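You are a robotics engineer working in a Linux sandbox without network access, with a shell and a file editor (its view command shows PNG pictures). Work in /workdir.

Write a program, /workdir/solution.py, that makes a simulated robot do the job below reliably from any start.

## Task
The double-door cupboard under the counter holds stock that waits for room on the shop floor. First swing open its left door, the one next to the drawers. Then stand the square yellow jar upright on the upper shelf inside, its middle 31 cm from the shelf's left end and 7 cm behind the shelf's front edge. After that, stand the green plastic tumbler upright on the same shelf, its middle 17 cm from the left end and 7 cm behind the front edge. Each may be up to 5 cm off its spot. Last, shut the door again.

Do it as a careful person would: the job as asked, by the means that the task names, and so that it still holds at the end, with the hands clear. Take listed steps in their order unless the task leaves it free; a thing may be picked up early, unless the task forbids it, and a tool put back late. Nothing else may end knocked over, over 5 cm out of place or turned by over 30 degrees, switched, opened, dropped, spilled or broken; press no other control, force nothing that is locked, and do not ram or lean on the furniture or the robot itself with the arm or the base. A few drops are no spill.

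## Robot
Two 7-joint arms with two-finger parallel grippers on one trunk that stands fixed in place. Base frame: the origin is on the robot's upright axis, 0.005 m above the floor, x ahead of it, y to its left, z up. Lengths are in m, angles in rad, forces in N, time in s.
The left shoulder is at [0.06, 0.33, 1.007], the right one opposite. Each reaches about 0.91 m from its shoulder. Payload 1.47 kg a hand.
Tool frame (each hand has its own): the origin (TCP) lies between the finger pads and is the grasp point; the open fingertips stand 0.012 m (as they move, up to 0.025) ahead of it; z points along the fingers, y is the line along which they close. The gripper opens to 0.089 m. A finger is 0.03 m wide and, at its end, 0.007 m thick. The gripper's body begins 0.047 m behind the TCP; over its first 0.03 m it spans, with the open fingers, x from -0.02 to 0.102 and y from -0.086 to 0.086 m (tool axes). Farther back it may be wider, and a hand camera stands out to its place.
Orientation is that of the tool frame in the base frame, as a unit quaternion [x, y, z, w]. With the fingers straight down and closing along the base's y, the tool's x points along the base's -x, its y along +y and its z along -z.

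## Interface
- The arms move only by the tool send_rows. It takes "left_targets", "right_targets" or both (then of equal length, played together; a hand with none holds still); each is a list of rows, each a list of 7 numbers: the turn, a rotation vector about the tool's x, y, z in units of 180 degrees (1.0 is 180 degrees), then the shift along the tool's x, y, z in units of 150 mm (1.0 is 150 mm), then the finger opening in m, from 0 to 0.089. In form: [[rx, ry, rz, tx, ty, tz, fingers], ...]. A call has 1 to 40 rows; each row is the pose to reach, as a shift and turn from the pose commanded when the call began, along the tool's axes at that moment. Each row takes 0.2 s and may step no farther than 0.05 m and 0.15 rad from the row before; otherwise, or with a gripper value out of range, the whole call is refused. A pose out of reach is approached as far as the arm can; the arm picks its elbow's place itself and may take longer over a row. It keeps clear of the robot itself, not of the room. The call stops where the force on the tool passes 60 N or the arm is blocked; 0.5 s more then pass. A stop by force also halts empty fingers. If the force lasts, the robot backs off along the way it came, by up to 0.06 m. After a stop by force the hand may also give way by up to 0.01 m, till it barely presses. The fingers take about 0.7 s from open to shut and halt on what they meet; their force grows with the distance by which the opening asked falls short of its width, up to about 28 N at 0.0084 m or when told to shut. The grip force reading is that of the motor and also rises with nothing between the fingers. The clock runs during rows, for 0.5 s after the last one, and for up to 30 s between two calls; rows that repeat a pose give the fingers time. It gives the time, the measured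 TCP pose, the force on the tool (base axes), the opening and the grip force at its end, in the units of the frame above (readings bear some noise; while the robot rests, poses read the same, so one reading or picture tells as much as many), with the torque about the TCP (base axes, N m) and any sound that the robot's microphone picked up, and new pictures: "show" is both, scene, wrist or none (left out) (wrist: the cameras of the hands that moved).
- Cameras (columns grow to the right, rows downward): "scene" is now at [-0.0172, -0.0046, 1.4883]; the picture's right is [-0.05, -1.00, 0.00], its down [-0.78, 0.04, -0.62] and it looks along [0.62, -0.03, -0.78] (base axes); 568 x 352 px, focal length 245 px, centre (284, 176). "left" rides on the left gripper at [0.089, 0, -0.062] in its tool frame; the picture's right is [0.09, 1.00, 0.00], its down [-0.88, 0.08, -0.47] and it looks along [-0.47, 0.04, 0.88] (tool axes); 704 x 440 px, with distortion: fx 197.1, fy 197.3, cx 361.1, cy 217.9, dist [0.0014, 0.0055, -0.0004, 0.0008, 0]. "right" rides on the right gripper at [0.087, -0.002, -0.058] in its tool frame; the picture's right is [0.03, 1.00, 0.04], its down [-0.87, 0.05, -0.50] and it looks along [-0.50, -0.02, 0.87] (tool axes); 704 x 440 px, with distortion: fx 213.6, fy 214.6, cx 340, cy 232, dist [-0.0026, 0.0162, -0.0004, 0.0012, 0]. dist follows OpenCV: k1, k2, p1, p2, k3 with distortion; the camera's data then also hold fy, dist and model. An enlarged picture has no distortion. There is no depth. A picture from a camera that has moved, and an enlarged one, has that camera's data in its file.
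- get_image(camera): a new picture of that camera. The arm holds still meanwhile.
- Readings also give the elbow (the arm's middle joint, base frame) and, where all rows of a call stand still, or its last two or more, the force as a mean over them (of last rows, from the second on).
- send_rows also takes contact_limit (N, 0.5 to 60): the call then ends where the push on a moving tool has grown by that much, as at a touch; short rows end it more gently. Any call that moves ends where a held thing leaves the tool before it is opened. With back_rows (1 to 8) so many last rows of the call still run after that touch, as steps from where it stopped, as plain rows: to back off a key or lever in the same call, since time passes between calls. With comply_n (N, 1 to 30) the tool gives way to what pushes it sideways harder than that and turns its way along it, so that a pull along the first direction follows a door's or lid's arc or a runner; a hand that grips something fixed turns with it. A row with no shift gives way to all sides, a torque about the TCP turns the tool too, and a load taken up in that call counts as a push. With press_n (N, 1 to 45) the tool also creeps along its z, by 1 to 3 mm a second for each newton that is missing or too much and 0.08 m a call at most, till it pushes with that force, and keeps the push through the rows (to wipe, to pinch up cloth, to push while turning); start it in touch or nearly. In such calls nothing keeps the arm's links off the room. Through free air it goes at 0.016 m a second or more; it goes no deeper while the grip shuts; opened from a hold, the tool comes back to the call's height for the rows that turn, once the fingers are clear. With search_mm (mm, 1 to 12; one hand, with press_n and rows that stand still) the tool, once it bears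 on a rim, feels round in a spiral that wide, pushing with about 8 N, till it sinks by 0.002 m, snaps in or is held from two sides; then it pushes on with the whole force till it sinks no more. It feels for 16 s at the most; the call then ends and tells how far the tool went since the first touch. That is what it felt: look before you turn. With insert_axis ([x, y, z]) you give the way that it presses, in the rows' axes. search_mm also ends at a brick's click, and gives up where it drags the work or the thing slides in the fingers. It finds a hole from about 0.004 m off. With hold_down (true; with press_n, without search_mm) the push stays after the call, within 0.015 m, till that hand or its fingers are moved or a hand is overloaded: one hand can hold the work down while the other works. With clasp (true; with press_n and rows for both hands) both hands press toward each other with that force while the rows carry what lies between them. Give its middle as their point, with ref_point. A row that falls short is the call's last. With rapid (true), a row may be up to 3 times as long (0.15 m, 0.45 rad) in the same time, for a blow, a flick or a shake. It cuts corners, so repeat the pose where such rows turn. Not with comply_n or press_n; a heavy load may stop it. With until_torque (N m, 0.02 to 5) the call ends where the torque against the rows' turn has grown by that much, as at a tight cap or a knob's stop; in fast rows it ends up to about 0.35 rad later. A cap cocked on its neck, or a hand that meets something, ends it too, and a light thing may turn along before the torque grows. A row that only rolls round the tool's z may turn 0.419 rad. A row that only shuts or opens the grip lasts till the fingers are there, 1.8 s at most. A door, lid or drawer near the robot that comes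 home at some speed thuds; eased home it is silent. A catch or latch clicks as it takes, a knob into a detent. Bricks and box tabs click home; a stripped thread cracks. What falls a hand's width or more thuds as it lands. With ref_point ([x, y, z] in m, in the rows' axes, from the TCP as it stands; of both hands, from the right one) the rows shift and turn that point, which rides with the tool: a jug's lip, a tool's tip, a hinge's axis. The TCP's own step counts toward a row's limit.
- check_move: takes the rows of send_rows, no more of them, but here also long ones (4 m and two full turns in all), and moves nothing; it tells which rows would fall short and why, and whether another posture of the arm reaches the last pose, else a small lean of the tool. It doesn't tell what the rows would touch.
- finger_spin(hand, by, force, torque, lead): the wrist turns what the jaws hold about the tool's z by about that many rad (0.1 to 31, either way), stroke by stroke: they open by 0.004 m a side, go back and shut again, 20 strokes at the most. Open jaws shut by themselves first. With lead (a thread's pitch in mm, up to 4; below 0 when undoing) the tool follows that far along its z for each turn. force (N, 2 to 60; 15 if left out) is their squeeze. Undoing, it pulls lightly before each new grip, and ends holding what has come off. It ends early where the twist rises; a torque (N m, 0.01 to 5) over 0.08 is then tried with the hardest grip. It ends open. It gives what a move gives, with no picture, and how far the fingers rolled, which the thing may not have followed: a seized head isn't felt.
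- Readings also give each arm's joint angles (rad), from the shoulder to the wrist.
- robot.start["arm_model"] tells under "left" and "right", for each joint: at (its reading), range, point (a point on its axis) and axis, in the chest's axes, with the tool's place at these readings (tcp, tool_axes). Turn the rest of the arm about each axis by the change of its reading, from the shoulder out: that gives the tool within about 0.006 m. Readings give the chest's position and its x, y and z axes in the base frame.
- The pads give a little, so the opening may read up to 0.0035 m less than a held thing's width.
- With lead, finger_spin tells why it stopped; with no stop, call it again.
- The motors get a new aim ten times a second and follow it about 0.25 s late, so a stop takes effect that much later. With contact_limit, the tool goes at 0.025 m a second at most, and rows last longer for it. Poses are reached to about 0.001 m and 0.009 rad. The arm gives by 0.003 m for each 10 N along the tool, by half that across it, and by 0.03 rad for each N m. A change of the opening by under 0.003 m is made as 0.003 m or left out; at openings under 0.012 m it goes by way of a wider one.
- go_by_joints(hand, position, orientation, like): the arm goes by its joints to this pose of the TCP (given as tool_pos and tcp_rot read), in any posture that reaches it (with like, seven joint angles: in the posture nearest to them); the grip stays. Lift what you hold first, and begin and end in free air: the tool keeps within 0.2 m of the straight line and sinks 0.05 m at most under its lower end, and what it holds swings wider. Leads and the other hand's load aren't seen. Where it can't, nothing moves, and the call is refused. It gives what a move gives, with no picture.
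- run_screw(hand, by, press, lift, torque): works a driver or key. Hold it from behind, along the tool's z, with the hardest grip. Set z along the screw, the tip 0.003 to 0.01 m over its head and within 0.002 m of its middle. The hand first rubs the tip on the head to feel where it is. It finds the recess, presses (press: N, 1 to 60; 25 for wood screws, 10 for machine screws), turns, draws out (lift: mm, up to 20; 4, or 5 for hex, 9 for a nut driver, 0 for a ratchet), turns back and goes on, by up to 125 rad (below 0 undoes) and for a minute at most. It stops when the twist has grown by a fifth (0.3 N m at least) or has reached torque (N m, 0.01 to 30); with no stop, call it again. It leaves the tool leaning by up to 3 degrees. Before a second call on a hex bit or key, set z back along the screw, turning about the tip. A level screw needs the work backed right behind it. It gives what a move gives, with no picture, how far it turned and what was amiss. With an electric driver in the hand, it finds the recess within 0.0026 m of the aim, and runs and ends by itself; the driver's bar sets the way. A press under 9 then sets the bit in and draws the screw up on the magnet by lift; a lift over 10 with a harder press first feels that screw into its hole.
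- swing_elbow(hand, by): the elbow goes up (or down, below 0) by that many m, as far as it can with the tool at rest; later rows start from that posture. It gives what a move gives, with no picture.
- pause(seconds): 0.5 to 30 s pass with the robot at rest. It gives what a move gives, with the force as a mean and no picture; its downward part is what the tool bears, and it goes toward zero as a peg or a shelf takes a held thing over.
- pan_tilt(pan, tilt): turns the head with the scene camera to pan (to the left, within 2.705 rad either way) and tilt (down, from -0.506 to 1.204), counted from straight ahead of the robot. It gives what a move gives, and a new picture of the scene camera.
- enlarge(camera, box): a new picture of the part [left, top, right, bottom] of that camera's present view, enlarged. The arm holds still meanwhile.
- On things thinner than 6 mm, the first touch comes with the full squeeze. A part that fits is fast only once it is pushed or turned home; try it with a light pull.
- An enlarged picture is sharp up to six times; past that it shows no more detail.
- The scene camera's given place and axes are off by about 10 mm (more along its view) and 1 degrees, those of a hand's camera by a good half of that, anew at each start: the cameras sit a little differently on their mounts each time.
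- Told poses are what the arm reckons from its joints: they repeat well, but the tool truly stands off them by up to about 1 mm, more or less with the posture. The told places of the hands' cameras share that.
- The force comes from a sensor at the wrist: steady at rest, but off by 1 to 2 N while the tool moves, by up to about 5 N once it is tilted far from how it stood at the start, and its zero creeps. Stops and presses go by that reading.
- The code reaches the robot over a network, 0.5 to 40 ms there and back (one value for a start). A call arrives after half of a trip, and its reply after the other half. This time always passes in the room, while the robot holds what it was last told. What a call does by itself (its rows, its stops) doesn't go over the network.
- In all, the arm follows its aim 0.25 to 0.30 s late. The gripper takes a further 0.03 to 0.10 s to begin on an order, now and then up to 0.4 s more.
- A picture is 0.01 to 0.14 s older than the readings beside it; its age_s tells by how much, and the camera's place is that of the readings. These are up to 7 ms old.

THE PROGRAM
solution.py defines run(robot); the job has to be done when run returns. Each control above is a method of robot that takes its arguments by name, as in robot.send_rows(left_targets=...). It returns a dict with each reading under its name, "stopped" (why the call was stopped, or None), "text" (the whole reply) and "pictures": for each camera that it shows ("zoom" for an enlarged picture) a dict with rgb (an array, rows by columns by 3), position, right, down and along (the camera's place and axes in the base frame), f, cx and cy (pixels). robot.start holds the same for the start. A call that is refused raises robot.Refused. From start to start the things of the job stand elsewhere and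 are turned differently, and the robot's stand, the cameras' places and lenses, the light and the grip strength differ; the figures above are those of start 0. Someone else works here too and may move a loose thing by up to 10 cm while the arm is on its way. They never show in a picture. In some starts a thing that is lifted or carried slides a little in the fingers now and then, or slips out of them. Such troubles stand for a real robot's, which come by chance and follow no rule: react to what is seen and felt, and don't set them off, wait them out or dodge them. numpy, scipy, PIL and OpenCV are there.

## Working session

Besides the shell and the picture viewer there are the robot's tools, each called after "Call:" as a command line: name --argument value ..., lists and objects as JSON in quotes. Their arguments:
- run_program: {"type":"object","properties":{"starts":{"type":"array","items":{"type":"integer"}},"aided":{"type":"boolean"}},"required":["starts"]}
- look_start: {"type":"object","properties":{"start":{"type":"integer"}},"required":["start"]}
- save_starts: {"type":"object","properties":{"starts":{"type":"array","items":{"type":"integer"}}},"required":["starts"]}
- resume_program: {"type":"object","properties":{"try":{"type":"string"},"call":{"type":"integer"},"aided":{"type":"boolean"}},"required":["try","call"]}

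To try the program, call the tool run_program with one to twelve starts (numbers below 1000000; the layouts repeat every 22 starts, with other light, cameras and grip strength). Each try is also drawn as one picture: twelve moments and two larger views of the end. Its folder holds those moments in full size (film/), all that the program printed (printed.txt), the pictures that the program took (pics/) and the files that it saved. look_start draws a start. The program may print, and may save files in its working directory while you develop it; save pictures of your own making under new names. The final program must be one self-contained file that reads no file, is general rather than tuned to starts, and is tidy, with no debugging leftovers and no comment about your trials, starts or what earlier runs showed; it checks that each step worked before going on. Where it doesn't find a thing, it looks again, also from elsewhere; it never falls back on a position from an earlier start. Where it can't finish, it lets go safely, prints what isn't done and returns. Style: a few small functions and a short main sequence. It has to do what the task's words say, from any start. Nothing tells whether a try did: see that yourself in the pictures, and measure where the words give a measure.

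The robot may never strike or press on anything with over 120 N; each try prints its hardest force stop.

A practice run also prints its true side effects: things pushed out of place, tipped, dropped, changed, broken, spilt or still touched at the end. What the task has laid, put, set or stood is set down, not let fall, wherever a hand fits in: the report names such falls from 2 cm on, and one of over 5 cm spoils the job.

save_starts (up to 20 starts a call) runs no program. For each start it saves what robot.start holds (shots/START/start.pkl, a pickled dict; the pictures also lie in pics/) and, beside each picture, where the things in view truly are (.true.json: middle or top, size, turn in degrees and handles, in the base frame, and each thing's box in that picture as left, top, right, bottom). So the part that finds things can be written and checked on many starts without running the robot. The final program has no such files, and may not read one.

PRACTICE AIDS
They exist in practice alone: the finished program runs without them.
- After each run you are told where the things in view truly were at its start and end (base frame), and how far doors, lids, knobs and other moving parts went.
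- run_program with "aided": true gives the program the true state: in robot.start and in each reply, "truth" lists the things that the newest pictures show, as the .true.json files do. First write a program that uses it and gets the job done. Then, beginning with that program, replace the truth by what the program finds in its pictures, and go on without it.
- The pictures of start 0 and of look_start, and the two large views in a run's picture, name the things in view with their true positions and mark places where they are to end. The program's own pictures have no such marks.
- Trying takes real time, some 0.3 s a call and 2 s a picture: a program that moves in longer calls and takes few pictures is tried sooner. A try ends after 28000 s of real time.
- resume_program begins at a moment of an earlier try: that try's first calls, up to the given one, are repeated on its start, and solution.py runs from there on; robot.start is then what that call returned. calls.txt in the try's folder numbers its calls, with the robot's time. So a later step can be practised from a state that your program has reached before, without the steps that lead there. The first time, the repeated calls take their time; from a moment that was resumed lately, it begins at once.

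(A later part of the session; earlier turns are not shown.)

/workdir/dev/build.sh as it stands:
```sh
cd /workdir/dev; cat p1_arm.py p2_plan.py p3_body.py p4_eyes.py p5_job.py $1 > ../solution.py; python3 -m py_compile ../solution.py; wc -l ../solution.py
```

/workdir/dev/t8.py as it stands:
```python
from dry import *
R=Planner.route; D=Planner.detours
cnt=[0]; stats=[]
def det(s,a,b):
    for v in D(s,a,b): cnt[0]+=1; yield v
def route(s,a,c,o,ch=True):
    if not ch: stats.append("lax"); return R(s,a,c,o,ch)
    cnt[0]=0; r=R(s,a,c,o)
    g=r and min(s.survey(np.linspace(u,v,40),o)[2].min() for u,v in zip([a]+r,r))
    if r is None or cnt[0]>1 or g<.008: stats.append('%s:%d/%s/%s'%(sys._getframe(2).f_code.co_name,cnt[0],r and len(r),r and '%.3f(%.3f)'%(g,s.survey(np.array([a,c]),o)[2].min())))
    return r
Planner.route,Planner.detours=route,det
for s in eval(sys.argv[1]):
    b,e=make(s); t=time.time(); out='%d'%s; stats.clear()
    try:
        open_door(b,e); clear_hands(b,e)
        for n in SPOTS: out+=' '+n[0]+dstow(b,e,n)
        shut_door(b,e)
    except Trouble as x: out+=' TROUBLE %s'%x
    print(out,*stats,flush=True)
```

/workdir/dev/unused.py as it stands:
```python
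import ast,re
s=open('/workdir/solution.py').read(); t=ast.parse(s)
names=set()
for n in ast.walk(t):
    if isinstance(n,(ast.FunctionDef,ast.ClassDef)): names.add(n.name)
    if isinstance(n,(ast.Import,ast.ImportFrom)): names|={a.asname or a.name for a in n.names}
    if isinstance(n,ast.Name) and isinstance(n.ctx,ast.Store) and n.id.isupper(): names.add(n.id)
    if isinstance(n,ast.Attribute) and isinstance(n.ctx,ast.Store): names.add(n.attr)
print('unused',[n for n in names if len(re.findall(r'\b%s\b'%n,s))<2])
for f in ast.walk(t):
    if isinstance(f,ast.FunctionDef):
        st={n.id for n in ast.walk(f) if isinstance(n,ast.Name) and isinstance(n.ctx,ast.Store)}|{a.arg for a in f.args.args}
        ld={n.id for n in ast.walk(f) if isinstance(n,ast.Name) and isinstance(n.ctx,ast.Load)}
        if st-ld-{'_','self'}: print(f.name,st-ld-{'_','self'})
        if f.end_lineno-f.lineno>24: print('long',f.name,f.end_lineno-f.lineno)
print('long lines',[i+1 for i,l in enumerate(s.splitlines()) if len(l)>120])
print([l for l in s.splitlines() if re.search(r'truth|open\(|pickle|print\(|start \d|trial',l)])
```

```bash
cd /workdir/dev && cat lg.sh; grep -n '!!!' ../runs/028_start16/log.txt | cut -c1-120; sed -n '/DEV laid the tumbler/,$p' ../runs/028_start16/log.txt | grep -v -e 'follow' -e 'route' -e fit_thing | sed -e 's/ q \[[^]]*\]//' | cut -c1-210 | head -110
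```

```text
sed 's/q \[[^]]*\]//; s/stopped in row.*as much as[^{]*/TOUCH /; s/{.stop[^}]*}//; s/np.float64//g; s/array//' /workdir/runs/$1/log.txt | grep -v "get_image" | cut -c1-${2:-190}
116:!!! REFUSED go_by_joints it found no way there; nothing moved
118:!!! Trouble: go_by_joints was refused: it found no way there; nothing moved
181:!!! Trouble: the jar has slipped
240:!!! Trouble: the jar is no longer where it was
379:!!! Trouble: DEV laid the tumbler down
430:!!! Trouble: stopped in row 5 (right hand): the held thing left the tool; the commanded pose is now the measured one
491:!!! Trouble: the tumbler has slipped
503:!!! Trouble: stopped in row 3 (right hand): the held thing left the tool; the commanded pose is now the measured one
550:!!! Trouble: neither hand reaches the tumbler
585:!!! Trouble: neither hand reaches the tumbler
620:!!! Trouble: neither hand reaches the tumbler
655:!!! Trouble: neither hand reaches the tumbler
690:!!! Trouble: neither hand reaches the tumbler
725:!!! Trouble: neither hand reaches the tumbler
726:!!! Not done: stand the tumbler on the shelf; make sure that the jar is still on its spot; shut the door
!!! Trouble: DEV laid the tumbler down
165 319.9 clear_hands/unload/set_fingers r [0.7637, -0.1832, 1.0443] F [-1.4, 0.1, -0.2] o 0.0888 0.2    door 89.8 s [0.747, -0.14, 0.568] t0 p [0.823, -0.117, 0.925] t87
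166 clear_hands/unload/look get_image {'camera': 'right'} door 89.8 s [0.747, -0.14, 0.568] t0 p [0.823, -0.117, 0.925] t87
    locate ('tumbler', (array([ 0.789, -0.065,  0.921]), np.float64(0.077), np.float64(0.1198), np.float64(303.5))) 2.9s
167 325.6 clear_hands/travel/go r [0.5, -0.2987, 1.1625] F [-0.2, -0.5, 1.8] o 0.0888 0.1  dq 0.01   door 89.8 s [0.747, -0.14, 0.568] t0 p [0.823, -0.117, 0.925] t87
168 327.0 clear_hands/travel/go r [0.4237, -0.3298, 1.1905] F [0.2, -0.8, 2.3] o 0.0888 0.1  dq 0.03   door 89.8 s [0.747, -0.14, 0.568] t0 p [0.823, -0.117, 0.925] t87
169 stow/find_things/look_around/look get_image {'camera': 'scene'} door 89.8 s [0.747, -0.14, 0.568] t0 p [0.823, -0.117, 0.925] t87
170 stow/find_things/look_around/look get_image {'camera': 'right'} door 89.8 s [0.747, -0.14, 0.568] t0 p [0.823, -0.117, 0.925] t87
171 stow/find_things/look_around/look get_image {'camera': 'left'} door 89.8 s [0.747, -0.14, 0.568] t0 p [0.823, -0.117, 0.925] t87
    locate ('tumbler', (array([ 0.791, -0.067,  0.921]), np.float64(0.0762), np.float64(0.119), np.float64(302.8))) 1.1s
172 332.4 stow/pick_up/set_fingers r [0.4239, -0.3297, 1.1905] F [0.3, -0.8, 2.1] o 0.0888 0.1    door 89.8 s [0.747, -0.14, 0.568] t0 p [0.823, -0.117, 0.925] t87
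173 335.7 stow/pick_up/travel/go r [0.6487, -0.2394, 1.1131] F [-0.5, 0.0, 0.9] o 0.0888 0.0  dq 0.02   door 89.8 s [0.747, -0.14, 0.568] t0 p [0.823, -0.117, 0.925] t87
174 337.3 stow/pick_up/travel/go r [0.7876, -0.1777, 1.0488] F [-0.8, -0.2, 0.4] o 0.0888 0.1  dq 0.05   door 89.8 s [0.747, -0.14, 0.568] t0 p [0.823, -0.117, 0.925] t87
175 stow/pick_up/aim_again/look get_image {'camera': 'right'} door 89.8 s [0.747, -0.14, 0.568] t0 p [0.823, -0.117, 0.925] t87
    locate ('tumbler', (array([ 0.79 , -0.066,  0.921]), np.float64(0.0764), np.float64(0.1195), np.float64(303.3))) 0.4s
176 339.2 stow/pick_up/trace/glide r [0.8121, -0.1638, 0.9959] F [-0.7, 0.1, 0.7] o 0.0888 0.1    door 89.8 s [0.747, -0.14, 0.568] t0 p [0.823, -0.117, 0.925] t87
177 stow/pick_up/aim_again/look get_image {'camera': 'right'} door 89.8 s [0.747, -0.14, 0.568] t0 p [0.823, -0.117, 0.925] t87
    locate ('tumbler', (array([ 0.789, -0.064,  0.921]), np.float64(0.0769), np.float64(0.1206), np.float64(303.1))) 0.4s
178 343.1 stow/pick_up/trace/glide r [0.8194, -0.147, 0.9636] F [-0.7, 0.2, 0.4] o 0.0888 0.0    door 89.8 s [0.747, -0.14, 0.568] t0 p [0.823, -0.117, 0.925] t87
179 345.5 stow/pick_up/trace/glide r [0.8344, -0.1401, 0.9343] F [-0.6, -0.1, 0.7] o 0.0888 0.1    door 89.8 s [0.747, -0.14, 0.568] t0 p [0.823, -0.117, 0.925] t87
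180 stow/pick_up/grasp/look get_image {'camera': 'right'} door 89.8 s [0.747, -0.14, 0.568] t0 p [0.823, -0.117, 0.925] t87
    locate ('tumbler', (array([ 0.789, -0.064,  0.921]), np.float64(0.0776), np.float64(0.1211), np.float64(302.8))) 0.4s
181 347.9 stow/pick_up/grasp/set_fingers r [0.8345, -0.1404, 0.9335] F [-0.7, 0.0, 0.5] o 0.0728 28.4    door 89.8 s [0.747, -0.14, 0.568] t0 p [0.824, -0.117, 0.925] t87
182 349.7 stow/pick_up/trace/glide r [0.8158, -0.1485, 0.982] F [-1.4, 0.6, 2.8] o 0.0008 0.6  stopped in row 5 (right hand): the held thing left the tool; the commanded  {'stopped in row 5 (right hand)': 'the 
!!! Trouble: stopped in row 5 (right hand): the held thing left the tool; the commanded pose is now the measured one
183 351.3 clear_hands/unload/set_fingers r [0.8156, -0.1486, 0.9805] F [-0.7, 0.2, 0.5] o 0.0888 0.0    door 89.8 s [0.747, -0.14, 0.568] t0 p [0.835, -0.122, 0.925] t87
184 clear_hands/unload/look get_image {'camera': 'right'} door 89.8 s [0.747, -0.14, 0.568] t0 p [0.835, -0.122, 0.925] t87
    locate ('tumbler', (array([ 0.802, -0.067,  0.921]), np.float64(0.0771), np.float64(0.1214), np.float64(301.0))) 3.0s
185 356.9 clear_hands/travel/go r [0.5862, -0.2596, 1.1178] F [-0.1, -0.3, 1.1] o 0.0888 0.1  dq 0.02   door 89.8 s [0.747, -0.14, 0.568] t0 p [0.835, -0.122, 0.925] t87
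186 358.6 clear_hands/travel/go r [0.4239, -0.33, 1.1905] F [0.5, -1.0, 1.9] o 0.0888 0.0  dq 0.01   door 89.8 s [0.747, -0.14, 0.568] t0 p [0.835, -0.122, 0.925] t87
187 stow/find_things/look_around/look get_image {'camera': 'scene'} door 89.8 s [0.747, -0.14, 0.568] t0 p [0.835, -0.122, 0.925] t87
188 stow/find_things/look_around/look get_image {'camera': 'right'} door 89.8 s [0.747, -0.14, 0.568] t0 p [0.835, -0.122, 0.925] t87
189 stow/find_things/look_around/look get_image {'camera': 'left'} door 89.8 s [0.747, -0.14, 0.568] t0 p [0.835, -0.122, 0.925] t87
    locate ('tumbler', (array([ 0.804, -0.07 ,  0.921]), np.float64(0.0758), np.float64(0.1202), np.float64(300.6))) 1.1s
190 362.9 stow/pick_up/set_fingers r [0.4243, -0.3298, 1.1907] F [0.5, -1.0, 1.8] o 0.0888 0.1    door 89.8 s [0.747, -0.14, 0.568] t0 p [0.835, -0.122, 0.925] t87
191 365.6 stow/pick_up/travel/go r [0.6523, -0.2412, 1.1111] F [-0.4, -0.1, 0.8] o 0.0888 0.1  dq 0.01   door 89.8 s [0.747, -0.14, 0.568] t0 p [0.835, -0.122, 0.925] t87
192 367.2 stow/pick_up/travel/go r [0.7935, -0.1819, 1.0459] F [-0.6, -0.2, 0.3] o 0.0888 0.1  dq 0.01   door 89.8 s [0.747, -0.14, 0.568] t0 p [0.835, -0.122, 0.925] t87
193 stow/pick_up/aim_again/look get_image {'camera': 'right'} door 89.8 s [0.747, -0.14, 0.568] t0 p [0.835, -0.122, 0.925] t87
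    locate ('tumbler', (array([ 0.803, -0.069,  0.921]), np.float64(0.0763), np.float64(0.1202), np.float64(301.0))) 0.5s
194 369.1 stow/pick_up/trace/glide r [0.8198, -0.1694, 0.9944] F [-0.6, 0.1, 0.3] o 0.0888 0.3    door 89.8 s [0.747, -0.14, 0.568] t0 p [0.835, -0.122, 0.925] t87
195 stow/pick_up/aim_again/look get_image {'camera': 'right'} door 89.8 s [0.747, -0.14, 0.568] t0 p [0.835, -0.122, 0.925] t87
    locate ('tumbler', (array([ 0.802, -0.069,  0.921]), np.float64(0.0765), np.float64(0.1205), np.float64(301.1))) 0.3s
196 372.1 stow/pick_up/trace/glide r [0.8287, -0.1541, 0.9635] F [-0.8, 0.2, 0.5] o 0.0888 0.0    door 89.8 s [0.747, -0.14, 0.568] t0 p [0.835, -0.122, 0.925] t87
197 374.4 stow/pick_up/trace/glide r [0.8437, -0.1457, 0.9333] F [-0.8, 0.2, 0.5] o 0.0888 0.1    door 89.8 s [0.747, -0.14, 0.568] t0 p [0.835, -0.122, 0.925] t87
198 stow/pick_up/grasp/look get_image {'camera': 'right'} door 89.8 s [0.747, -0.14, 0.568] t0 p [0.835, -0.122, 0.925] t87
    locate ('tumbler', (array([ 0.802, -0.067,  0.922]), np.float64(0.078), np.float64(0.1213), np.float64(300.7))) 0.4s
199 376.6 stow/pick_up/grasp/set_fingers r [0.8436, -0.1459, 0.9337] F [-0.6, 0.0, 2.4] o 0.0732 27.8    door 89.8 s [0.747, -0.14, 0.568] t0 p [0.834, -0.122, 0.925] t87
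200 378.8 stow/pick_up/trace/glide r [0.8144, -0.1606, 0.993] F [-0.6, 0.1, 0.1] o 0.0732 28.5    door 89.8 s [0.747, -0.14, 0.568] t0 p [0.806, -0.137, 0.984] t87
201 carry/carry/watch/look get_image {'camera': 'right'} door 89.8 s [0.747, -0.14, 0.568] t0 p [0.806, -0.137, 0.984] t87
    bare_share tumbler 0.00
202 380.4 carry/travel/trace/glide r [0.8184, -0.1312, 1.0045] F [-0.8, -0.1, 0.5] o 0.0732 27.5    door 89.8 s [0.747, -0.14, 0.568] t0 p [0.808, -0.109, 0.993] t80
203 carry/travel/watch/look get_image {'camera': 'right'} door 89.8 s [0.747, -0.14, 0.568] t0 p [0.808, -0.109, 0.993] t80
    bare_share tumbler 0.00
204 381.6 carry/travel/trace/glide r [0.8166, -0.1102, 1.0151] F [-1.0, 0.0, 0.7] o 0.0732 27.9    door 89.8 s [0.747, -0.14, 0.568] t0 p [0.806, -0.089, 1.001] t72
205 carry/travel/watch/look get_image {'camera': 'right'} door 89.8 s [0.747, -0.14, 0.568] t0 p [0.806, -0.089, 1.001] t72
    bare_share tumbler 0.00
206 382.8 carry/travel/trace/glide r [0.8068, -0.1, 1.0267] F [-0.8, -0.2, 0.8] o 0.0736 27.9    door 89.8 s [0.747, -0.14, 0.568] t0 p [0.821, -0.077, 0.996] t43
207 383.8 carry/travel/trace/go r [0.8063, -0.0983, 1.0269] F [-1.1, -0.4, 0.8] o 0.0736 28.0  dq 0.01   door 89.8 s [0.747, -0.14, 0.568] t0 p [0.821, -0.076, 0.996] t43
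208 carry/travel/watch/look get_image {'camera': 'right'} door 89.8 s [0.747, -0.14, 0.568] t0 p [0.821, -0.076, 0.996] t43
    bare_share tumbler 0.58
!!! Trouble: the tumbler has slipped
    over_free_place False
209 clear_hands/unload/look get_image {'camera': 'right'} door 89.8 s [0.747, -0.14, 0.568] t0 p [0.821, -0.076, 0.996] t43
    bare_share tumbler 0.67
210 carry/carry/watch/look get_image {'camera': 'right'} door 89.8 s [0.747, -0.14, 0.568] t0 p [0.821, -0.076, 0.996] t43
    bare_share tumbler 0.33
211 385.4 carry/travel/trace/glide r [0.7914, -0.083, 1.04] F [-0.9, -0.5, 1.1] o 0.0736 27.2    door 89.8 s [0.747, -0.14, 0.568] t0 p [0.81, -0.062, 1.01] t38
212 carry/travel/watch/look get_image {'camera': 'right'} door 89.8 s [0.747, -0.14, 0.568] t0 p [0.81, -0.062, 1.01] t38
    bare_share tumbler 0.00
213 387.2 carry/travel/trace/glide r [0.769, -0.0772, 1.0521] F [-0.5, -0.5, 1.6] o 0.03 3.2  stopped in row 3 (right hand): the held thing left the tool; the commanded  {'stopped in row 3 (right hand)': 'the h
!!! Trouble: stopped in row 3 (right hand): the held thing left the tool; the commanded pose is now the measured one
214 388.8 clear_hands/unload/set_fingers r [0.7688, -0.0775, 1.052] F [-0.5, -0.7, 1.4] o 0.0884 0.1    door 89.8 s [0.747, -0.14, 0.568] t0 p [0.888, 0.022, 0.925] t87
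215 clear_hands/unload/look get_image {'camera': 'right'} door 89.8 s [0.747, -0.14, 0.568] t0 p [0.888, 0.022, 0.925] t87
    locate ('tumbler', (array([0.833, 0.003, 0.921]), np.float64(0.0767), np.float64(0.1195), np.float64(19.4))) 3.4s
216 395.4 clear_hands/travel/go r [0.531, -0.255, 1.1544] F [-0.1, -0.5, 1.4] o 0.0884 0.1  dq 0.01   door 89.8 s [0.747, -0.14, 0.568] t0 p [0.888, 0.022, 0.925] t87
217 396.7 clear_hands/travel/go r [0.4246, -0.3297, 1.1901] F [0.5, -1.2, 1.9] o 0.0884 0.0  dq 0.01   door 89.8 s [0.747, -0.14, 0.568] t0 p [0.888, 0.022, 0.925] t87
218 stow/find_things/look_around/look get_image {'camera': 'scene'} door 89.8 s [0.747, -0.14, 0.568] t0 p [0.888, 0.022, 0.925] t87
219 stow/find_things/look_around/look get_image {'camera': 'right'} door 89.8 s [0.747, -0.14, 0.568] t0 p [0.888, 0.022, 0.925] t87
220 stow/find_things/look_around/look get_image {'camera': 'left'} door 89.8 s [0.747, -0.14, 0.568] t0 p [0.888, 0.022, 0.925] t87
    locate ('tumbler', (array([0.831, 0.002, 0.921]), np.float64(0.0754), np.float64(0.1188), np.float64(18.4))) 1.0s
!!! Trouble: neither hand reaches the tumbler
221 stow/find_things/look_around/look get_image {'camera': 'scene'} door 89.8 s [0.747, -0.14, 0.568] t0 p [0.888, 0.022, 0.925] t87
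222 stow/find_things/look_around/look get_image {'camera': 'right'} door 89.8 s [0.747, -0.14, 0.568] t0 p [0.888, 0.022, 0.925] t87
223 stow/find_things/look_around/look get_image {'camera': 'left'} door 89.8 s [0.747, -0.14, 0.568] t0 p [0.888, 0.022, 0.925] t87
    locate ('tumbler', (array([0.831, 0.003, 0.921]), np.float64(0.0751), np.float64(0.1185), np.float64(17.6))) 1.0s
!!! Trouble: neither hand reaches the tumbler
224 stow/find_things/look_around/look get_image {'camera': 'scene'} door 89.8 s [0.747, -0.14, 0.568] t0 p [0.888, 0.022, 0.925] t87
225 stow/find_things/look_around/look get_image {'camera': 'right'} door 89.8 s [0.747, -0.14, 0.568] t0 p [0.888, 0.022, 0.925] t87
226 stow/find_things/look_around/look get_image {'camera': 'left'} door 89.8 s [0.747, -0.14, 0.568] t0 p [0.888, 0.022, 0.925] t87
    locate ('tumbler', (array([0.832, 0.003, 0.921]), np.float64(0.075), np.float64(0.1184), np.float64(17.5))) 1.1s
!!! Trouble: neither hand reaches the tumbler
227 stow/find_things/look_around/look get_image {'camera': 'scene'} door 89.8 s [0.747, -0.14, 0.568] t0 p [0.888, 0.022, 0.925] t87
228 stow/find_things/look_around/look get_image {'camera': 'right'} door 89.8 s [0.747, -0.14, 0.568] t0 p [0.888, 0.022, 0.925] t87
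229 stow/find_things/look_around/look get_image {'camera': 'left'} door 89.8 s [0.747, -0.14, 0.568] t0 p [0.888, 0.022, 0.925] t87
    locate ('tumbler', (array([0.832, 0.003, 0.921]), np.float64(0.075), np.float64(0.1183), np.float64(17.5))) 1.1s
!!! Trouble: neither hand reaches the tumbler
230 stow/find_things/look_around/look get_image {'camera': 'scene'} door 89.8 s [0.747, -0.14, 0.568] t0 p [0.888, 0.022, 0.925] t87
231 stow/find_things/look_around/look get_image {'camera': 'right'} door 89.8 s [0.747, -0.14, 0.568] t0 p [0.888, 0.022, 0.925] t87
232 stow/find_things/look_around/look get_image {'camera': 'left'} door 89.8 s [0.747, -0.14, 0.568] t0 p [0.888, 0.022, 0.925] t87
    locate ('tumbler', (array([0.832, 0.003, 0.921]), np.float64(0.075), np.float64(0.1183), np.float64(17.6))) 1.1s
!!! Trouble: neither hand reaches the tumbler
233 stow/find_things/look_around/look get_image {'camera': 'scene'} door 89.8 s [0.747, -0.14, 0.568] t0 p [0.888, 0.022, 0.925] t87
234 stow/find_things/look_around/look get_image {'camera': 'right'} door 89.8 s [0.747, -0.14, 0.568] t0 p [0.888, 0.022, 0.925] t87
235 stow/find_things/look_around/look get_image {'camera': 'left'} door 89.8 s [0.747, -0.14, 0.568] t0 p [0.888, 0.022, 0.925] t87
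    locate ('tumbler', (array([0.832, 0.003, 0.921]), np.float64(0.075), np.float64(0.1182), np.float64(17.6))) 1.0s
!!! Trouble: neither hand reaches the tumbler
!!! Not done: stand the tumbler on the shelf; make sure that the jar is still on its spot; shut the door
```

```bash
cd /workdir/dev && sh build.sh && python3 unused.py; awk 'length>120' ../solution.py | wc -l; python3 -m pyflakes ../solution.py 2>&1 | head; (python3 t8.py "range(11)" > a.txt 2>&1 &) ; python3 t8.py "range(11,22)" > b.txt 2>&1; sleep 20; cat a.txt b.txt | cut -c1-150
```

```text
1301 ../solution.py
unused ['run']
long route 33
long lines []
['            print("Trouble:", trouble)', '        print("Not done:", "; ".join(title for title, _ in steps))']
0
python3.13: No module named pyflakes
0 j r0.45(0.3+0.3) t r0.45(0.1+0.6)
1 j r0.45(0.3+0.2) t r0.45(0.1+0.3)
2 j r0.45(0.4+0.3) t r0.45(0.1+0.3)
3 j r0.45(0.1+0.3) t r0.45(0.1+0.4)
4 j r0.45(0.3+0.3) t r0.45(0.1+0.5)
5 j r0.45(0.2+0.3) t r0.45(0.1+0.4)
6 j r0.45(0.3+0.6) t r0.45(0.3+1.0) carry:2/8/0.016(0.027)
7 j r0.62(0.3+1.1) t l0.45(0.1+0.4)
8 j r0.45(0.2+0.3) t r0.45(0.1+0.3)
9 j r0.45(0.3+0.5) t l0.45(0.1+1.2)
10 j r0.45(0.2+1.1) t l0.45(0.1+1.1)
11 j r0.45(0.2+0.3) t r0.45(0.1+0.3)
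12 j r0.45(0.2+0.3) t r0.45(0.1+0.3)
13 j r0.45(0.3+0.4) t r0.62(0.1+0.8)
14 j r0.45(0.2+0.5) t l0.45(0.1+0.7)
15 j r0.45(0.3+0.3) t r0.45(0.1+0.8)
16 j r0.45(0.3+0.5) t r0.45(0.1+0.7)
17 j r0.45(0.2+0.2) t r0.45(0.1+0.3)
18 j l0.45(0.3+0.4) t r0.62(0.1+2.0)
19 j r0.45(0.2+0.7) t r0.45(0.2+0.9) carry:2/8/0.015(0.030)
20 j l0.45(0.3+0.3) t l0.45(0.2+1.4)
21 j l0.45(0.4+0.5) t l0.45(0.1+0.4)
```

```bash
cd /workdir/dev && cp ../solution.py final_b.py && md5sum ../solution.py
```

```text
21c90c9d07736196c8306bf8a10bca3e  ../solution.py
```

Call:
run_program --starts '[22011,22012,22013,22014,22015,22016,22017,22018,22019,22020,22021]'

```text
start 22011: the program ran to its end; ended at 328 s after 183 calls; force stops 0; side effects: none; picture: runs/029_start22011/film.png
truly, at the start (base frame, m): left double base unit door middle [0.624, -0.203, 0.511], turned to 0.0 degrees (shut 0.0, open 108.0); square jar middle [0.617, -0.477, 0.956], turned 153.0 degrees; plastic tumbler middle [0.766, -0.173, 0.958], turned 92.0 degrees
truly, at the end (base frame, m): left double base unit door middle [0.624, -0.203, 0.511], turned to -0.0 degrees (shut 0.0, open 108.0); square jar middle [0.628, -0.345, 0.576], turned 141.0 degrees; top double base unit shelf top [0.698, -0.561, 0.52], turned -130.0 degrees; plastic tumbler middle [0.717, -0.236, 0.578], turned 43.0 degrees
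truly, parts that move: left double base unit door turns from 0 (shut) to 108 (open) degrees: 0 at the start, 0 to 89.8 on the way, -0 at the end; right double base unit door turns from 0 (shut) to 108 (open) degrees: 0 at the start, 0 to 0 on the way, 0 at the end; shop scale tare button slides from 0 (shut) to 2 (open) mm: -0 at the start, -0 to -0 on the way, -0 at the end
Trouble: the jar is no longer where it was
Trouble: stopped in row 7 (right hand): the held thing left the tool; the commanded pose is now the measured one

start 22012: the program ran to its end; ended at 387 s after 203 calls; force stops 0; side effects: none; picture: runs/029_start22012/film.png
truly, at the start (base frame, m): left double base unit door middle [0.54, -0.459, 0.519], turned to 0.0 degrees (shut 0.0, open 108.0); square jar middle [0.507, -0.808, 0.965], turned 130.0 degrees; plastic tumbler middle [0.663, -0.679, 0.96], turned 22.0 degrees
truly, at the end (base frame, m): left double base unit door middle [0.54, -0.459, 0.519], turned to -0.0 degrees (shut 0.0, open 108.0); square jar middle [0.545, -0.601, 0.585], turned 128.0 degrees; top double base unit shelf top [0.621, -0.815, 0.528], turned -129.0 degrees; plastic tumbler middle [0.637, -0.497, 0.58], turned -5.0 degrees
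truly, parts that move: left double base unit door turns from 0 (shut) to 108 (open) degrees: 0 at the start, 0 to 90.7 on the way, -0 at the end; right double base unit door turns from 0 (shut) to 108 (open) degrees: 0 at the start, 0 to 0 on the way, 0 at the end; shop scale tare button slides from 0 (shut) to 2 (open) mm: -0 at the start, -0 to -0 on the way, -0 at the end
Trouble: the jar is no longer where it was

start 22013: the program ran to its end; ended at 295 s after 186 calls; force stops 0; side effects: none; picture: runs/029_start22013/film.png
truly, at the start (base frame, m): left double base unit door middle [0.713, -0.15, 0.512], turned to 0.0 degrees (shut 0.0, open 108.0); square jar middle [0.536, -0.522, 0.964], turned -47.0 degrees; plastic tumbler middle [0.661, -0.296, 0.955], turned 27.0 degrees
truly, at the end (base frame, m): left double base unit door middle [0.713, -0.15, 0.512], turned to -0.0 degrees (shut 0.0, open 108.0); square jar middle [0.707, -0.294, 0.584], turned -124.0 degrees; top double base unit shelf top [0.769, -0.511, 0.522], turned -133.0 degrees; plastic tumbler middle [0.805, -0.193, 0.575], turned -16.0 degrees
truly, parts that move: left double base unit door turns from 0 (shut) to 108 (open) degrees: 0 at the start, 0 to 90 on the way, -0 at the end; right double base unit door turns from 0 (shut) to 108 (open) degrees: 0 at the start, 0 to 0 on the way, 0 at the end; shop scale tare button slides from 0 (shut) to 2 (open) mm: -0 at the start, -0 to -0 on the way, -0 at the end

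start 22014: the program ran to its end; ended at 304 s after 182 calls; force stops 0; side effects: none; picture: runs/029_start22014/film.png
truly, at the start (base frame, m): left double base unit door middle [0.644, 0.011, 0.508], turned to 0.0 degrees (shut 0.0, open 108.0); square jar middle [0.734, -0.334, 0.956], turned -137.0 degrees; plastic tumbler middle [0.775, 0.156, 0.954], turned 13.0 degrees
truly, at the end (base frame, m): left double base unit door middle [0.644, 0.011, 0.508], turned to -0.0 degrees (shut 0.0, open 108.0); square jar middle [0.735, -0.099, 0.576], turned -174.0 degrees; top double base unit shelf top [0.924, -0.224, 0.518], turned -92.0 degrees; plastic tumbler middle [0.741, 0.043, 0.574], turned 28.0 degrees
truly, parts that move: left double base unit door turns from 0 (shut) to 108 (open) degrees: 0 at the start, 0 to 89.6 on the way, -0 at the end; right double base unit door turns from 0 (shut) to 108 (open) degrees: 0 at the start, 0 to 0 on the way, 0 at the end; shop scale tare button slides from 0 (shut) to 2 (open) mm: -0 at the start, -0 to -0 on the way, -0 at the end; top drawer slides from 0 (shut) to 475 (open) mm: 0 at the start, 0 to 0 on the way, 0 at the end
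Trouble: stopped in row 7 (right hand): the held thing left the tool; the commanded pose is now the measured one

start 22015: the program ran to its end; ended at 276 s after 166 calls; force stops 0; side effects: none; picture: runs/029_start22015/film.png
truly, at the start (base frame, m): left double base unit door middle [0.672, -0.036, 0.507], turned to 0.0 degrees (shut 0.0, open 108.0); square jar middle [0.662, -0.284, 0.954], turned 105.0 degrees; plastic tumbler middle [0.796, -0.147, 0.95], turned 31.0 degrees
truly, at the end (base frame, m): left double base unit door middle [0.672, -0.036, 0.507], turned to -0.0 degrees (shut 0.0, open 108.0); square jar middle [0.676, -0.179, 0.574], turned 124.0 degrees; top double base unit shelf top [0.751, -0.393, 0.516], turned -130.0 degrees; plastic tumbler middle [0.767, -0.071, 0.57], turned -13.0 degrees; shop scale tare button middle [0.52, -0.643, 0.96], slid to -0.0 (shut 0.0, open 0.002)
truly, parts that move: left double base unit door turns from 0 (shut) to 108 (open) degrees: 0 at the start, 0 to 90.5 on the way, -0 at the end; shop scale tare button slides from 0 (shut) to 2 (open) mm: -0 at the start, -0 to -0 on the way, -0 at the end; right double base unit door turns from 0 (shut) to 108 (open) degrees: 0 at the start, 0 to 0 on the way, 0 at the end

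start 22016: the program ran to its end; ended at 357 s after 234 calls; force stops 0; side effects: none; picture: runs/029_start22016/film.png
truly, at the start (base frame, m): left double base unit door middle [0.659, -0.027, 0.502], turned to 0.0 degrees (shut 0.0, open 108.0); square jar middle [0.692, -0.341, 0.948], turned -51.0 degrees; plastic tumbler middle [0.681, -0.112, 0.95], turned 20.0 degrees
truly, at the end (base frame, m): left double base unit door middle [0.659, -0.027, 0.502], turned to -0.0 degrees (shut 0.0, open 108.0); square jar middle [0.748, -0.142, 0.568], turned -92.0 degrees; top double base unit shelf top [0.928, -0.275, 0.512], turned -95.0 degrees; plastic tumbler middle [0.759, -0.003, 0.57], turned 63.0 degrees
truly, parts that move: left double base unit door turns from 0 (shut) to 108 (open) degrees: 0 at the start, 0 to 89.7 on the way, -0 at the end; right double base unit door turns from 0 (shut) to 108 (open) degrees: 0 at the start, 0 to 0 on the way, 0 at the end; shop scale tare button slides from 0 (shut) to 2 (open) mm: -0 at the start, -0 to -0 on the way, -0 at the end
Trouble: stopped in row 5 (right hand): the held thing left the tool; the commanded pose is now the measured one

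start 22017: the program ran to its end; ended at 272 s after 186 calls; force stops 0; side effects: none; picture: runs/029_start22017/film.png
truly, at the start (base frame, m): left double base unit door middle [0.597, -0.266, 0.501], turned to 0.0 degrees (shut 0.0, open 108.0); square jar middle [0.427, -0.482, 0.949], turned -115.0 degrees; plastic tumbler middle [0.741, -0.162, 0.942], turned -62.0 degrees
truly, at the end (base frame, m): left double base unit door middle [0.597, -0.266, 0.501], turned to -0.0 degrees (shut 0.0, open 108.0); square jar middle [0.586, -0.409, 0.569], turned 133.0 degrees; top double base unit shelf top [0.633, -0.629, 0.511], turned -136.0 degrees; plastic tumbler middle [0.689, -0.313, 0.562], turned -137.0 degrees
truly, parts that move: left double base unit door turns from 0 (shut) to 108 (open) degrees: 0 at the start, 0 to 90.4 on the way, -0 at the end; right double base unit door turns from 0 (shut) to 108 (open) degrees: 0 at the start, 0 to 0 on the way, 0 at the end; shop scale tare button slides from 0 (shut) to 2 (open) mm: -0 at the start, -0 to -0 on the way, -0 at the end; top drawer slides from 0 (shut) to 475 (open) mm: 0 at the start, 0 to 0 on the way, 0 at the end

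start 22018: the program ran to its end; ended at 283 s after 164 calls; force stops 0; side effects: none; picture: runs/029_start22018/film.png
truly, at the start (base frame, m): left double base unit door middle [0.58, 0.161, 0.513], turned to 0.0 degrees (shut 0.0, open 108.0); square jar middle [0.714, -0.235, 0.963], turned 165.0 degrees; plastic tumbler middle [0.785, 0.022, 0.961], turned 86.0 degrees
truly, at the end (base frame, m): left double base unit door middle [0.58, 0.161, 0.513], turned to -0.0 degrees (shut 0.0, open 108.0); square jar middle [0.667, 0.046, 0.583], turned 178.0 degrees; plastic tumbler middle [0.665, 0.189, 0.581], turned 66.0 degrees
truly, parts that move: left double base unit door turns from 0 (shut) to 108 (open) degrees: 0 at the start, 0 to 59.5 on the way, -0 at the end; right double base unit door turns from 0 (shut) to 108 (open) degrees: 0 at the start, 0 to 0 on the way, 0 at the end; shop scale tare button slides from 0 (shut) to 2 (open) mm: -0 at the start, -0 to -0 on the way, -0 at the end

start 22019: the program ran to its end; ended at 270 s after 172 calls; force stops 0; side effects: none; picture: runs/029_start22019/film.png
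truly, at the start (base frame, m): left double base unit door middle [0.694, -0.066, 0.51], turned to 0.0 degrees (shut 0.0, open 108.0); square jar middle [0.785, -0.395, 0.955], turned -41.0 degrees; plastic tumbler middle [0.828, 0.065, 0.956], turned 87.0 degrees
truly, at the end (base frame, m): left double base unit door middle [0.694, -0.066, 0.51], turned to -0.0 degrees (shut 0.0, open 108.0); square jar middle [0.796, -0.167, 0.575], turned -83.0 degrees; plastic tumbler middle [0.788, -0.027, 0.576], turned 49.0 degrees
truly, parts that move: left double base unit door turns from 0 (shut) to 108 (open) degrees: 0 at the start, 0 to 90 on the way, -0 at the end; right double base unit door turns from 0 (shut) to 108 (open) degrees: 0 at the start, 0 to 0 on the way, 0 at the end; shop scale tare button slides from 0 (shut) to 2 (open) mm: -0 at the start, -0 to -0 on the way, -0 at the end

start 22020: the program ran to its end; ended at 248 s after 159 calls; force stops 0; side effects: none; picture: runs/029_start22020/film.png
truly, at the start (base frame, m): left double base unit door middle [0.618, 0.377, 0.511], turned to 0.0 degrees (shut 0.0, open 108.0); square jar middle [0.813, 0.112, 0.958], turned -124.0 degrees; plastic tumbler middle [0.915, 0.259, 0.957], turned -99.0 degrees
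truly, at the end (base frame, m): left double base unit door middle [0.618, 0.377, 0.511], turned to -0.0 degrees (shut 0.0, open 108.0); square jar middle [0.721, 0.278, 0.578], turned -87.0 degrees; plastic tumbler middle [0.701, 0.415, 0.577], turned -81.0 degrees
truly, parts that move: left double base unit door turns from 0 (shut) to 108 (open) degrees: 0 at the start, 0 to 69.4 on the way, -0 at the end; right double base unit door turns from 0 (shut) to 108 (open) degrees: 0 at the start, 0 to 0 on the way, 0 at the end; shop scale tare button slides from 0 (shut) to 2 (open) mm: -0 at the start, -0 to -0 on the way, -0 at the end

start 22021: the program ran to its end; ended at 1364 s after 695 calls; force stops 0; side effects: none; picture: runs/029_start22021/film.png
truly, at the start (base frame, m): left double base unit door middle [0.628, 0.192, 0.507], turned to 0.0 degrees (shut 0.0, open 108.0); square jar middle [0.86, -0.032, 0.957], turned 93.0 degrees; plastic tumbler middle [0.766, 0.389, 0.955], turned -26.0 degrees
truly, at the end (base frame, m): left double base unit door middle [0.395, 0.413, 0.507], turned to 91.5 degrees (shut 0.0, open 108.0); square jar middle [0.725, 0.085, 0.577], turned 76.0 degrees; top double base unit shelf top [0.917, -0.032, 0.517], turned -90.0 degrees; plastic tumbler middle [0.725, 0.225, 0.575], turned -26.0 degrees
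truly, parts that move: left double base unit door turns from 0 (shut) to 108 (open) degrees: 0 at the start, 0 to 91.5 on the way, 91.5 at the end; right double base unit door turns from 0 (shut) to 108 (open) degrees: 0 at the start, 0 to 0 on the way, 0 at the end; shop scale tare button slides from 0 (shut) to 2 (open) mm: -0 at the start, -0 to -0 on the way, -0 at the end; top drawer slides from 0 (shut) to 475 (open) mm: 0 at the start, 0 to 0 on the way, 0 at the end
Trouble: the door does not stay shut
Trouble: the door does not stay shut
Trouble: the door does not stay shut
Trouble: the door does not stay shut
Trouble: the door does not stay shut
Trouble: the door does not stay shut
Trouble: the door does not stay shut
Trouble: the door does not stay shut
Trouble: the door does not stay shut
Trouble: the door does not stay shut
Not done: shut the door
```

View /workdir/runs/029_start22021/film.png

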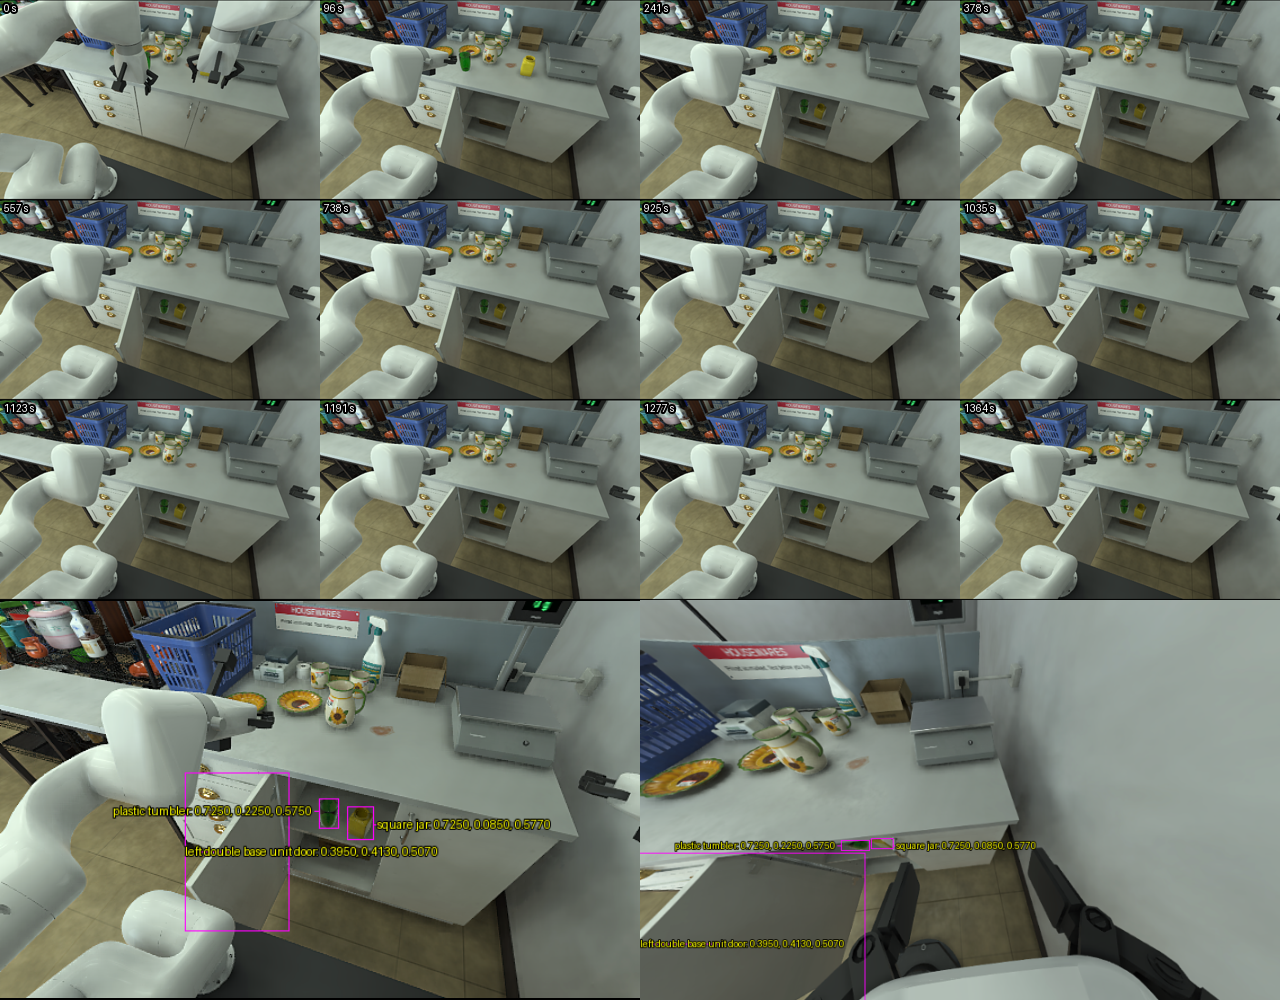

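```bash
cd /workdir/runs/029_start22021 && ls; ls pics | grep png | head -70 | tr '\n' ' '; head -60 calls.txt | cut -c1-200; cat ../../dev/t27.py ../../dev/t28.py
```

```text
calls.txt
film
film.png
pics
printed.txt
solution.py
000_left.png 000_right.png 000_scene.png 005_scene.png 006_right.png 007_left.png 008_scene.png 009_right.png 010_left.png 011_scene.png 016_left.png 035_scene.png 052_scene.png 055_scene.png 056_right.png 057_left.png 064_left.png 067_left.png 071_left.png 076_left.png 078_left.png 080_left.png 082_left.png 084_left.png 087_left.png 089_left.png 091_left.png 093_left.png 095_left.png 097_left.png 101_left.png 103_left.png 105_left.png 107_left.png 110_left.png 116_left.png 121_scene.png 122_right.png 123_left.png 126_left.png 128_left.png 132_left.png 135_left.png 137_left.png 140_left.png 142_left.png 144_left.png 146_left.png 148_left.png 150_left.png 152_left.png 154_left.png 156_left.png 159_left.png 161_left.png 167_left.png 173_scene.png 185_scene.png 197_scene.png 209_scene.png 221_scene.png 233_scene.png 245_scene.png 256_scene.png 268_scene.png 279_scene.png 291_scene.png 302_scene.png 312_scene.png 322_scene.png 1 3.7 s go_by_joints
2 4.6 s go_by_joints
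3 8.1 s go_by_joints
4 8.1 s get_image
5 8.1 s get_image
6 8.2 s get_image
7 17.3 s get_image
8 17.4 s get_image
9 17.4 s get_image
10 23.9 s get_image
11 30.6 s send_rows
12 33.1 s go_by_joints
13 35.0 s go_by_joints
14 35.0 s get_image
15 43.9 s send_rows
16 47.5 s send_rows
17 48.9 s send_rows
18 50.5 s send_rows
19 52.0 s send_rows
20 53.6 s send_rows
21 55.1 s send_rows
22 56.7 s send_rows
23 58.3 s send_rows
24 59.6 s send_rows
25 60.8 s send_rows
26 63.2 s go_by_joints
27 65.0 s go_by_joints
28 65.8 s go_by_joints
29 65.9 s get_image
30 68.8 s send_rows
31 70.9 s go_by_joints
32 72.9 s go_by_joints
33 73.8 s go_by_joints
34 75.7 s send_rows
35 79.1 s send_rows
36 82.6 s send_rows
37 86.0 s send_rows
38 86.9 s send_rows
39 89.4 s go_by_joints
40 91.1 s go_by_joints
41 92.9 s go_by_joints
42 92.9 s get_image
43 94.8 s send_rows
44 96.1 s send_rows
45 96.2 s get_image
46 96.2 s get_image
47 96.2 s get_image
48 107.5 s send_rows
49 110.1 s go_by_joints
50 112.5 s go_by_joints
51 113.6 s go_by_joints
52 113.6 s get_image
53 120.9 s send_rows
54 120.9 s get_image
55 128.4 s send_rows
56 131.6 s send_rows
57 131.6 s get_image
58 134.7 s send_rows
59 136.7 s send_rows
60 137.9 s go_by_joints
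from lib import *
r='/workdir/runs/'+sys.argv[1]; T=trueframe(startof(r)); ims=[]
for n in sys.argv[2:]:
    im=cv2.imread(f'{r}/pics/{n}.png'); im=np.uint8(np.clip(im*1.4,0,255))
    f=f'{r}/pics/{n}.json'
    if os.path.exists(f):
        j=json.load(open(f)); print(j)
    ims.append(cv2.resize(im,(704,440)))
cv2.imwrite('m.png',np.hstack(ims))
from lib import *
r='/workdir/runs/'+sys.argv[1]; a,b=map(int,sys.argv[2:4]); T=trueframe(startof(r)); ims=[]
for f in sorted(glob.glob(r+'/pics/*.png')):
    n=os.path.basename(f)[:-4]
    if a<=int(n[:3])<=b and n[4:] in sys.argv[4:]:
        im=cv2.resize(cv2.imread(f),(320,200),interpolation=cv2.INTER_AREA); j=json.load(open(f[:-3]+'json'))
        cv2.putText(im,n[:5]+' %s'%T.from_base(np.array(j['position'])).round(2),(3,15),0,.45,(0,0,255),1); ims.append(im)
ims+=[ims[0]*0]*(-len(ims)%5)
cv2.imwrite('m.png',np.vstack([np.hstack(ims[i:i+5]) for i in range(0,len(ims),5)]))
```

```bash
cd /workdir/dev && sh build.sh p9_log.py; sed -n 125,175p ../runs/029_start22021/calls.txt | tr '\n' ';'; python3 - <<'E'
import cv2,numpy as np
r='/workdir/runs/029_start22021/pics/'
ims=[]
for n in ['011','035','052','173','185','197']:
    im=cv2.imread(r+n+'_scene.png')[110:340,150:400]; im=cv2.resize(np.uint8(np.clip(im*1.4,0,255)),None,fx=2,fy=2); cv2.putText(im,n,(5,20),0,.7,(0,0,255),2); ims.append(im)
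cv2.imwrite('m.png',np.vstack([np.hstack(ims[:3]),np.hstack(ims[3:])]))
E
```

```text
1359 ../solution.py
125 209.4 s get_image;126 210.8 s send_rows;127 210.8 s get_image;128 212.0 s send_rows;129 212.0 s get_image;130 213.2 s send_rows;131 213.2 s get_image;132 214.5 s send_rows;133 214.6 s get_image;134 215.9 s send_rows;135 215.9 s get_image;136 217.3 s send_rows;137 217.3 s get_image;138 222.2 s send_rows;139 222.3 s get_image;140 228.0 s send_rows;141 229.2 s send_rows;142 230.3 s send_rows;143 233.3 s send_rows;144 233.3 s get_image;145 236.8 s go_by_joints;146 238.2 s go_by_joints;147 240.3 s go_by_joints;148 241.3 s go_by_joints;149 241.3 s get_image;150 243.7 s send_rows;151 246.0 s go_by_joints;152 247.8 s go_by_joints;153 249.9 s send_rows;154 252.2 s send_rows;155 257.0 s send_rows;156 258.4 s send_rows;157 261.3 s go_by_joints;158 263.3 s go_by_joints;159 264.1 s go_by_joints;160 264.1 s get_image;161 265.9 s send_rows;162 269.0 s go_by_joints;163 270.7 s go_by_joints;164 272.7 s send_rows;165 275.1 s send_rows;166 279.8 s send_rows;167 281.2 s send_rows;168 284.1 s go_by_joints;169 286.1 s go_by_joints;170 286.9 s go_by_joints;171 286.9 s get_image;172 289.5 s send_rows;173 291.8 s go_by_joints;174 293.6 s go_by_joints;175 295.7 s send_rows;
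```

View /workdir/dev/m.png

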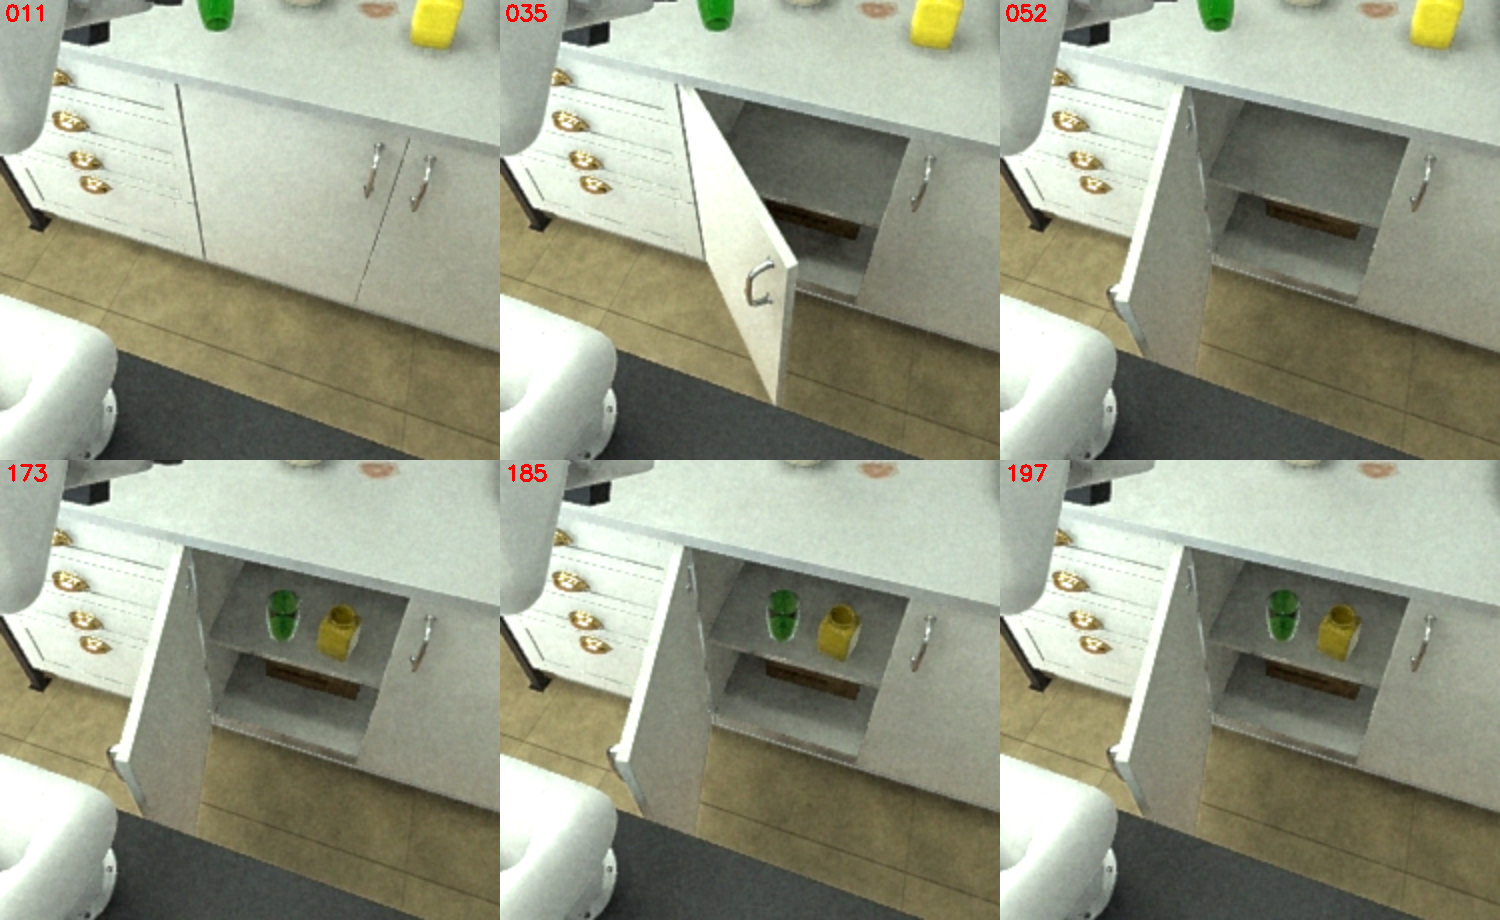

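Call:
run_program --starts '[22021]' --aided true

```text
start 22021: the program ran to its end; ended at 271 s after 164 calls; force stops 0; side effects: none; picture: runs/030_start22021/film.png
truly, at the start (base frame, m): left double base unit door middle [0.628, 0.192, 0.507], turned to 0.0 degrees (shut 0.0, open 108.0); square jar middle [0.86, -0.032, 0.957], turned 93.0 degrees; plastic tumbler middle [0.766, 0.389, 0.955], turned -26.0 degrees
truly, at the end (base frame, m): left double base unit door middle [0.628, 0.192, 0.507], turned to -0.0 degrees (shut 0.0, open 108.0); square jar middle [0.723, 0.086, 0.577], turned 76.0 degrees; top double base unit shelf top [0.917, -0.032, 0.517], turned -90.0 degrees; plastic tumbler middle [0.725, 0.226, 0.575], turned -26.0 degrees
truly, parts that move: left double base unit door turns from 0 (shut) to 108 (open) degrees: 0 at the start, 0 to 75.5 on the way, -0 at the end; right double base unit door turns from 0 (shut) to 108 (open) degrees: 0 at the start, 0 to 0 on the way, 0 at the end; shop scale tare button slides from 0 (shut) to 2 (open) mm: -0 at the start, -0 to -0 on the way, -0 at the end; top drawer slides from 0 (shut) to 475 (open) mm: 0 at the start, 0 to 0 on the way, 0 at the end
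```

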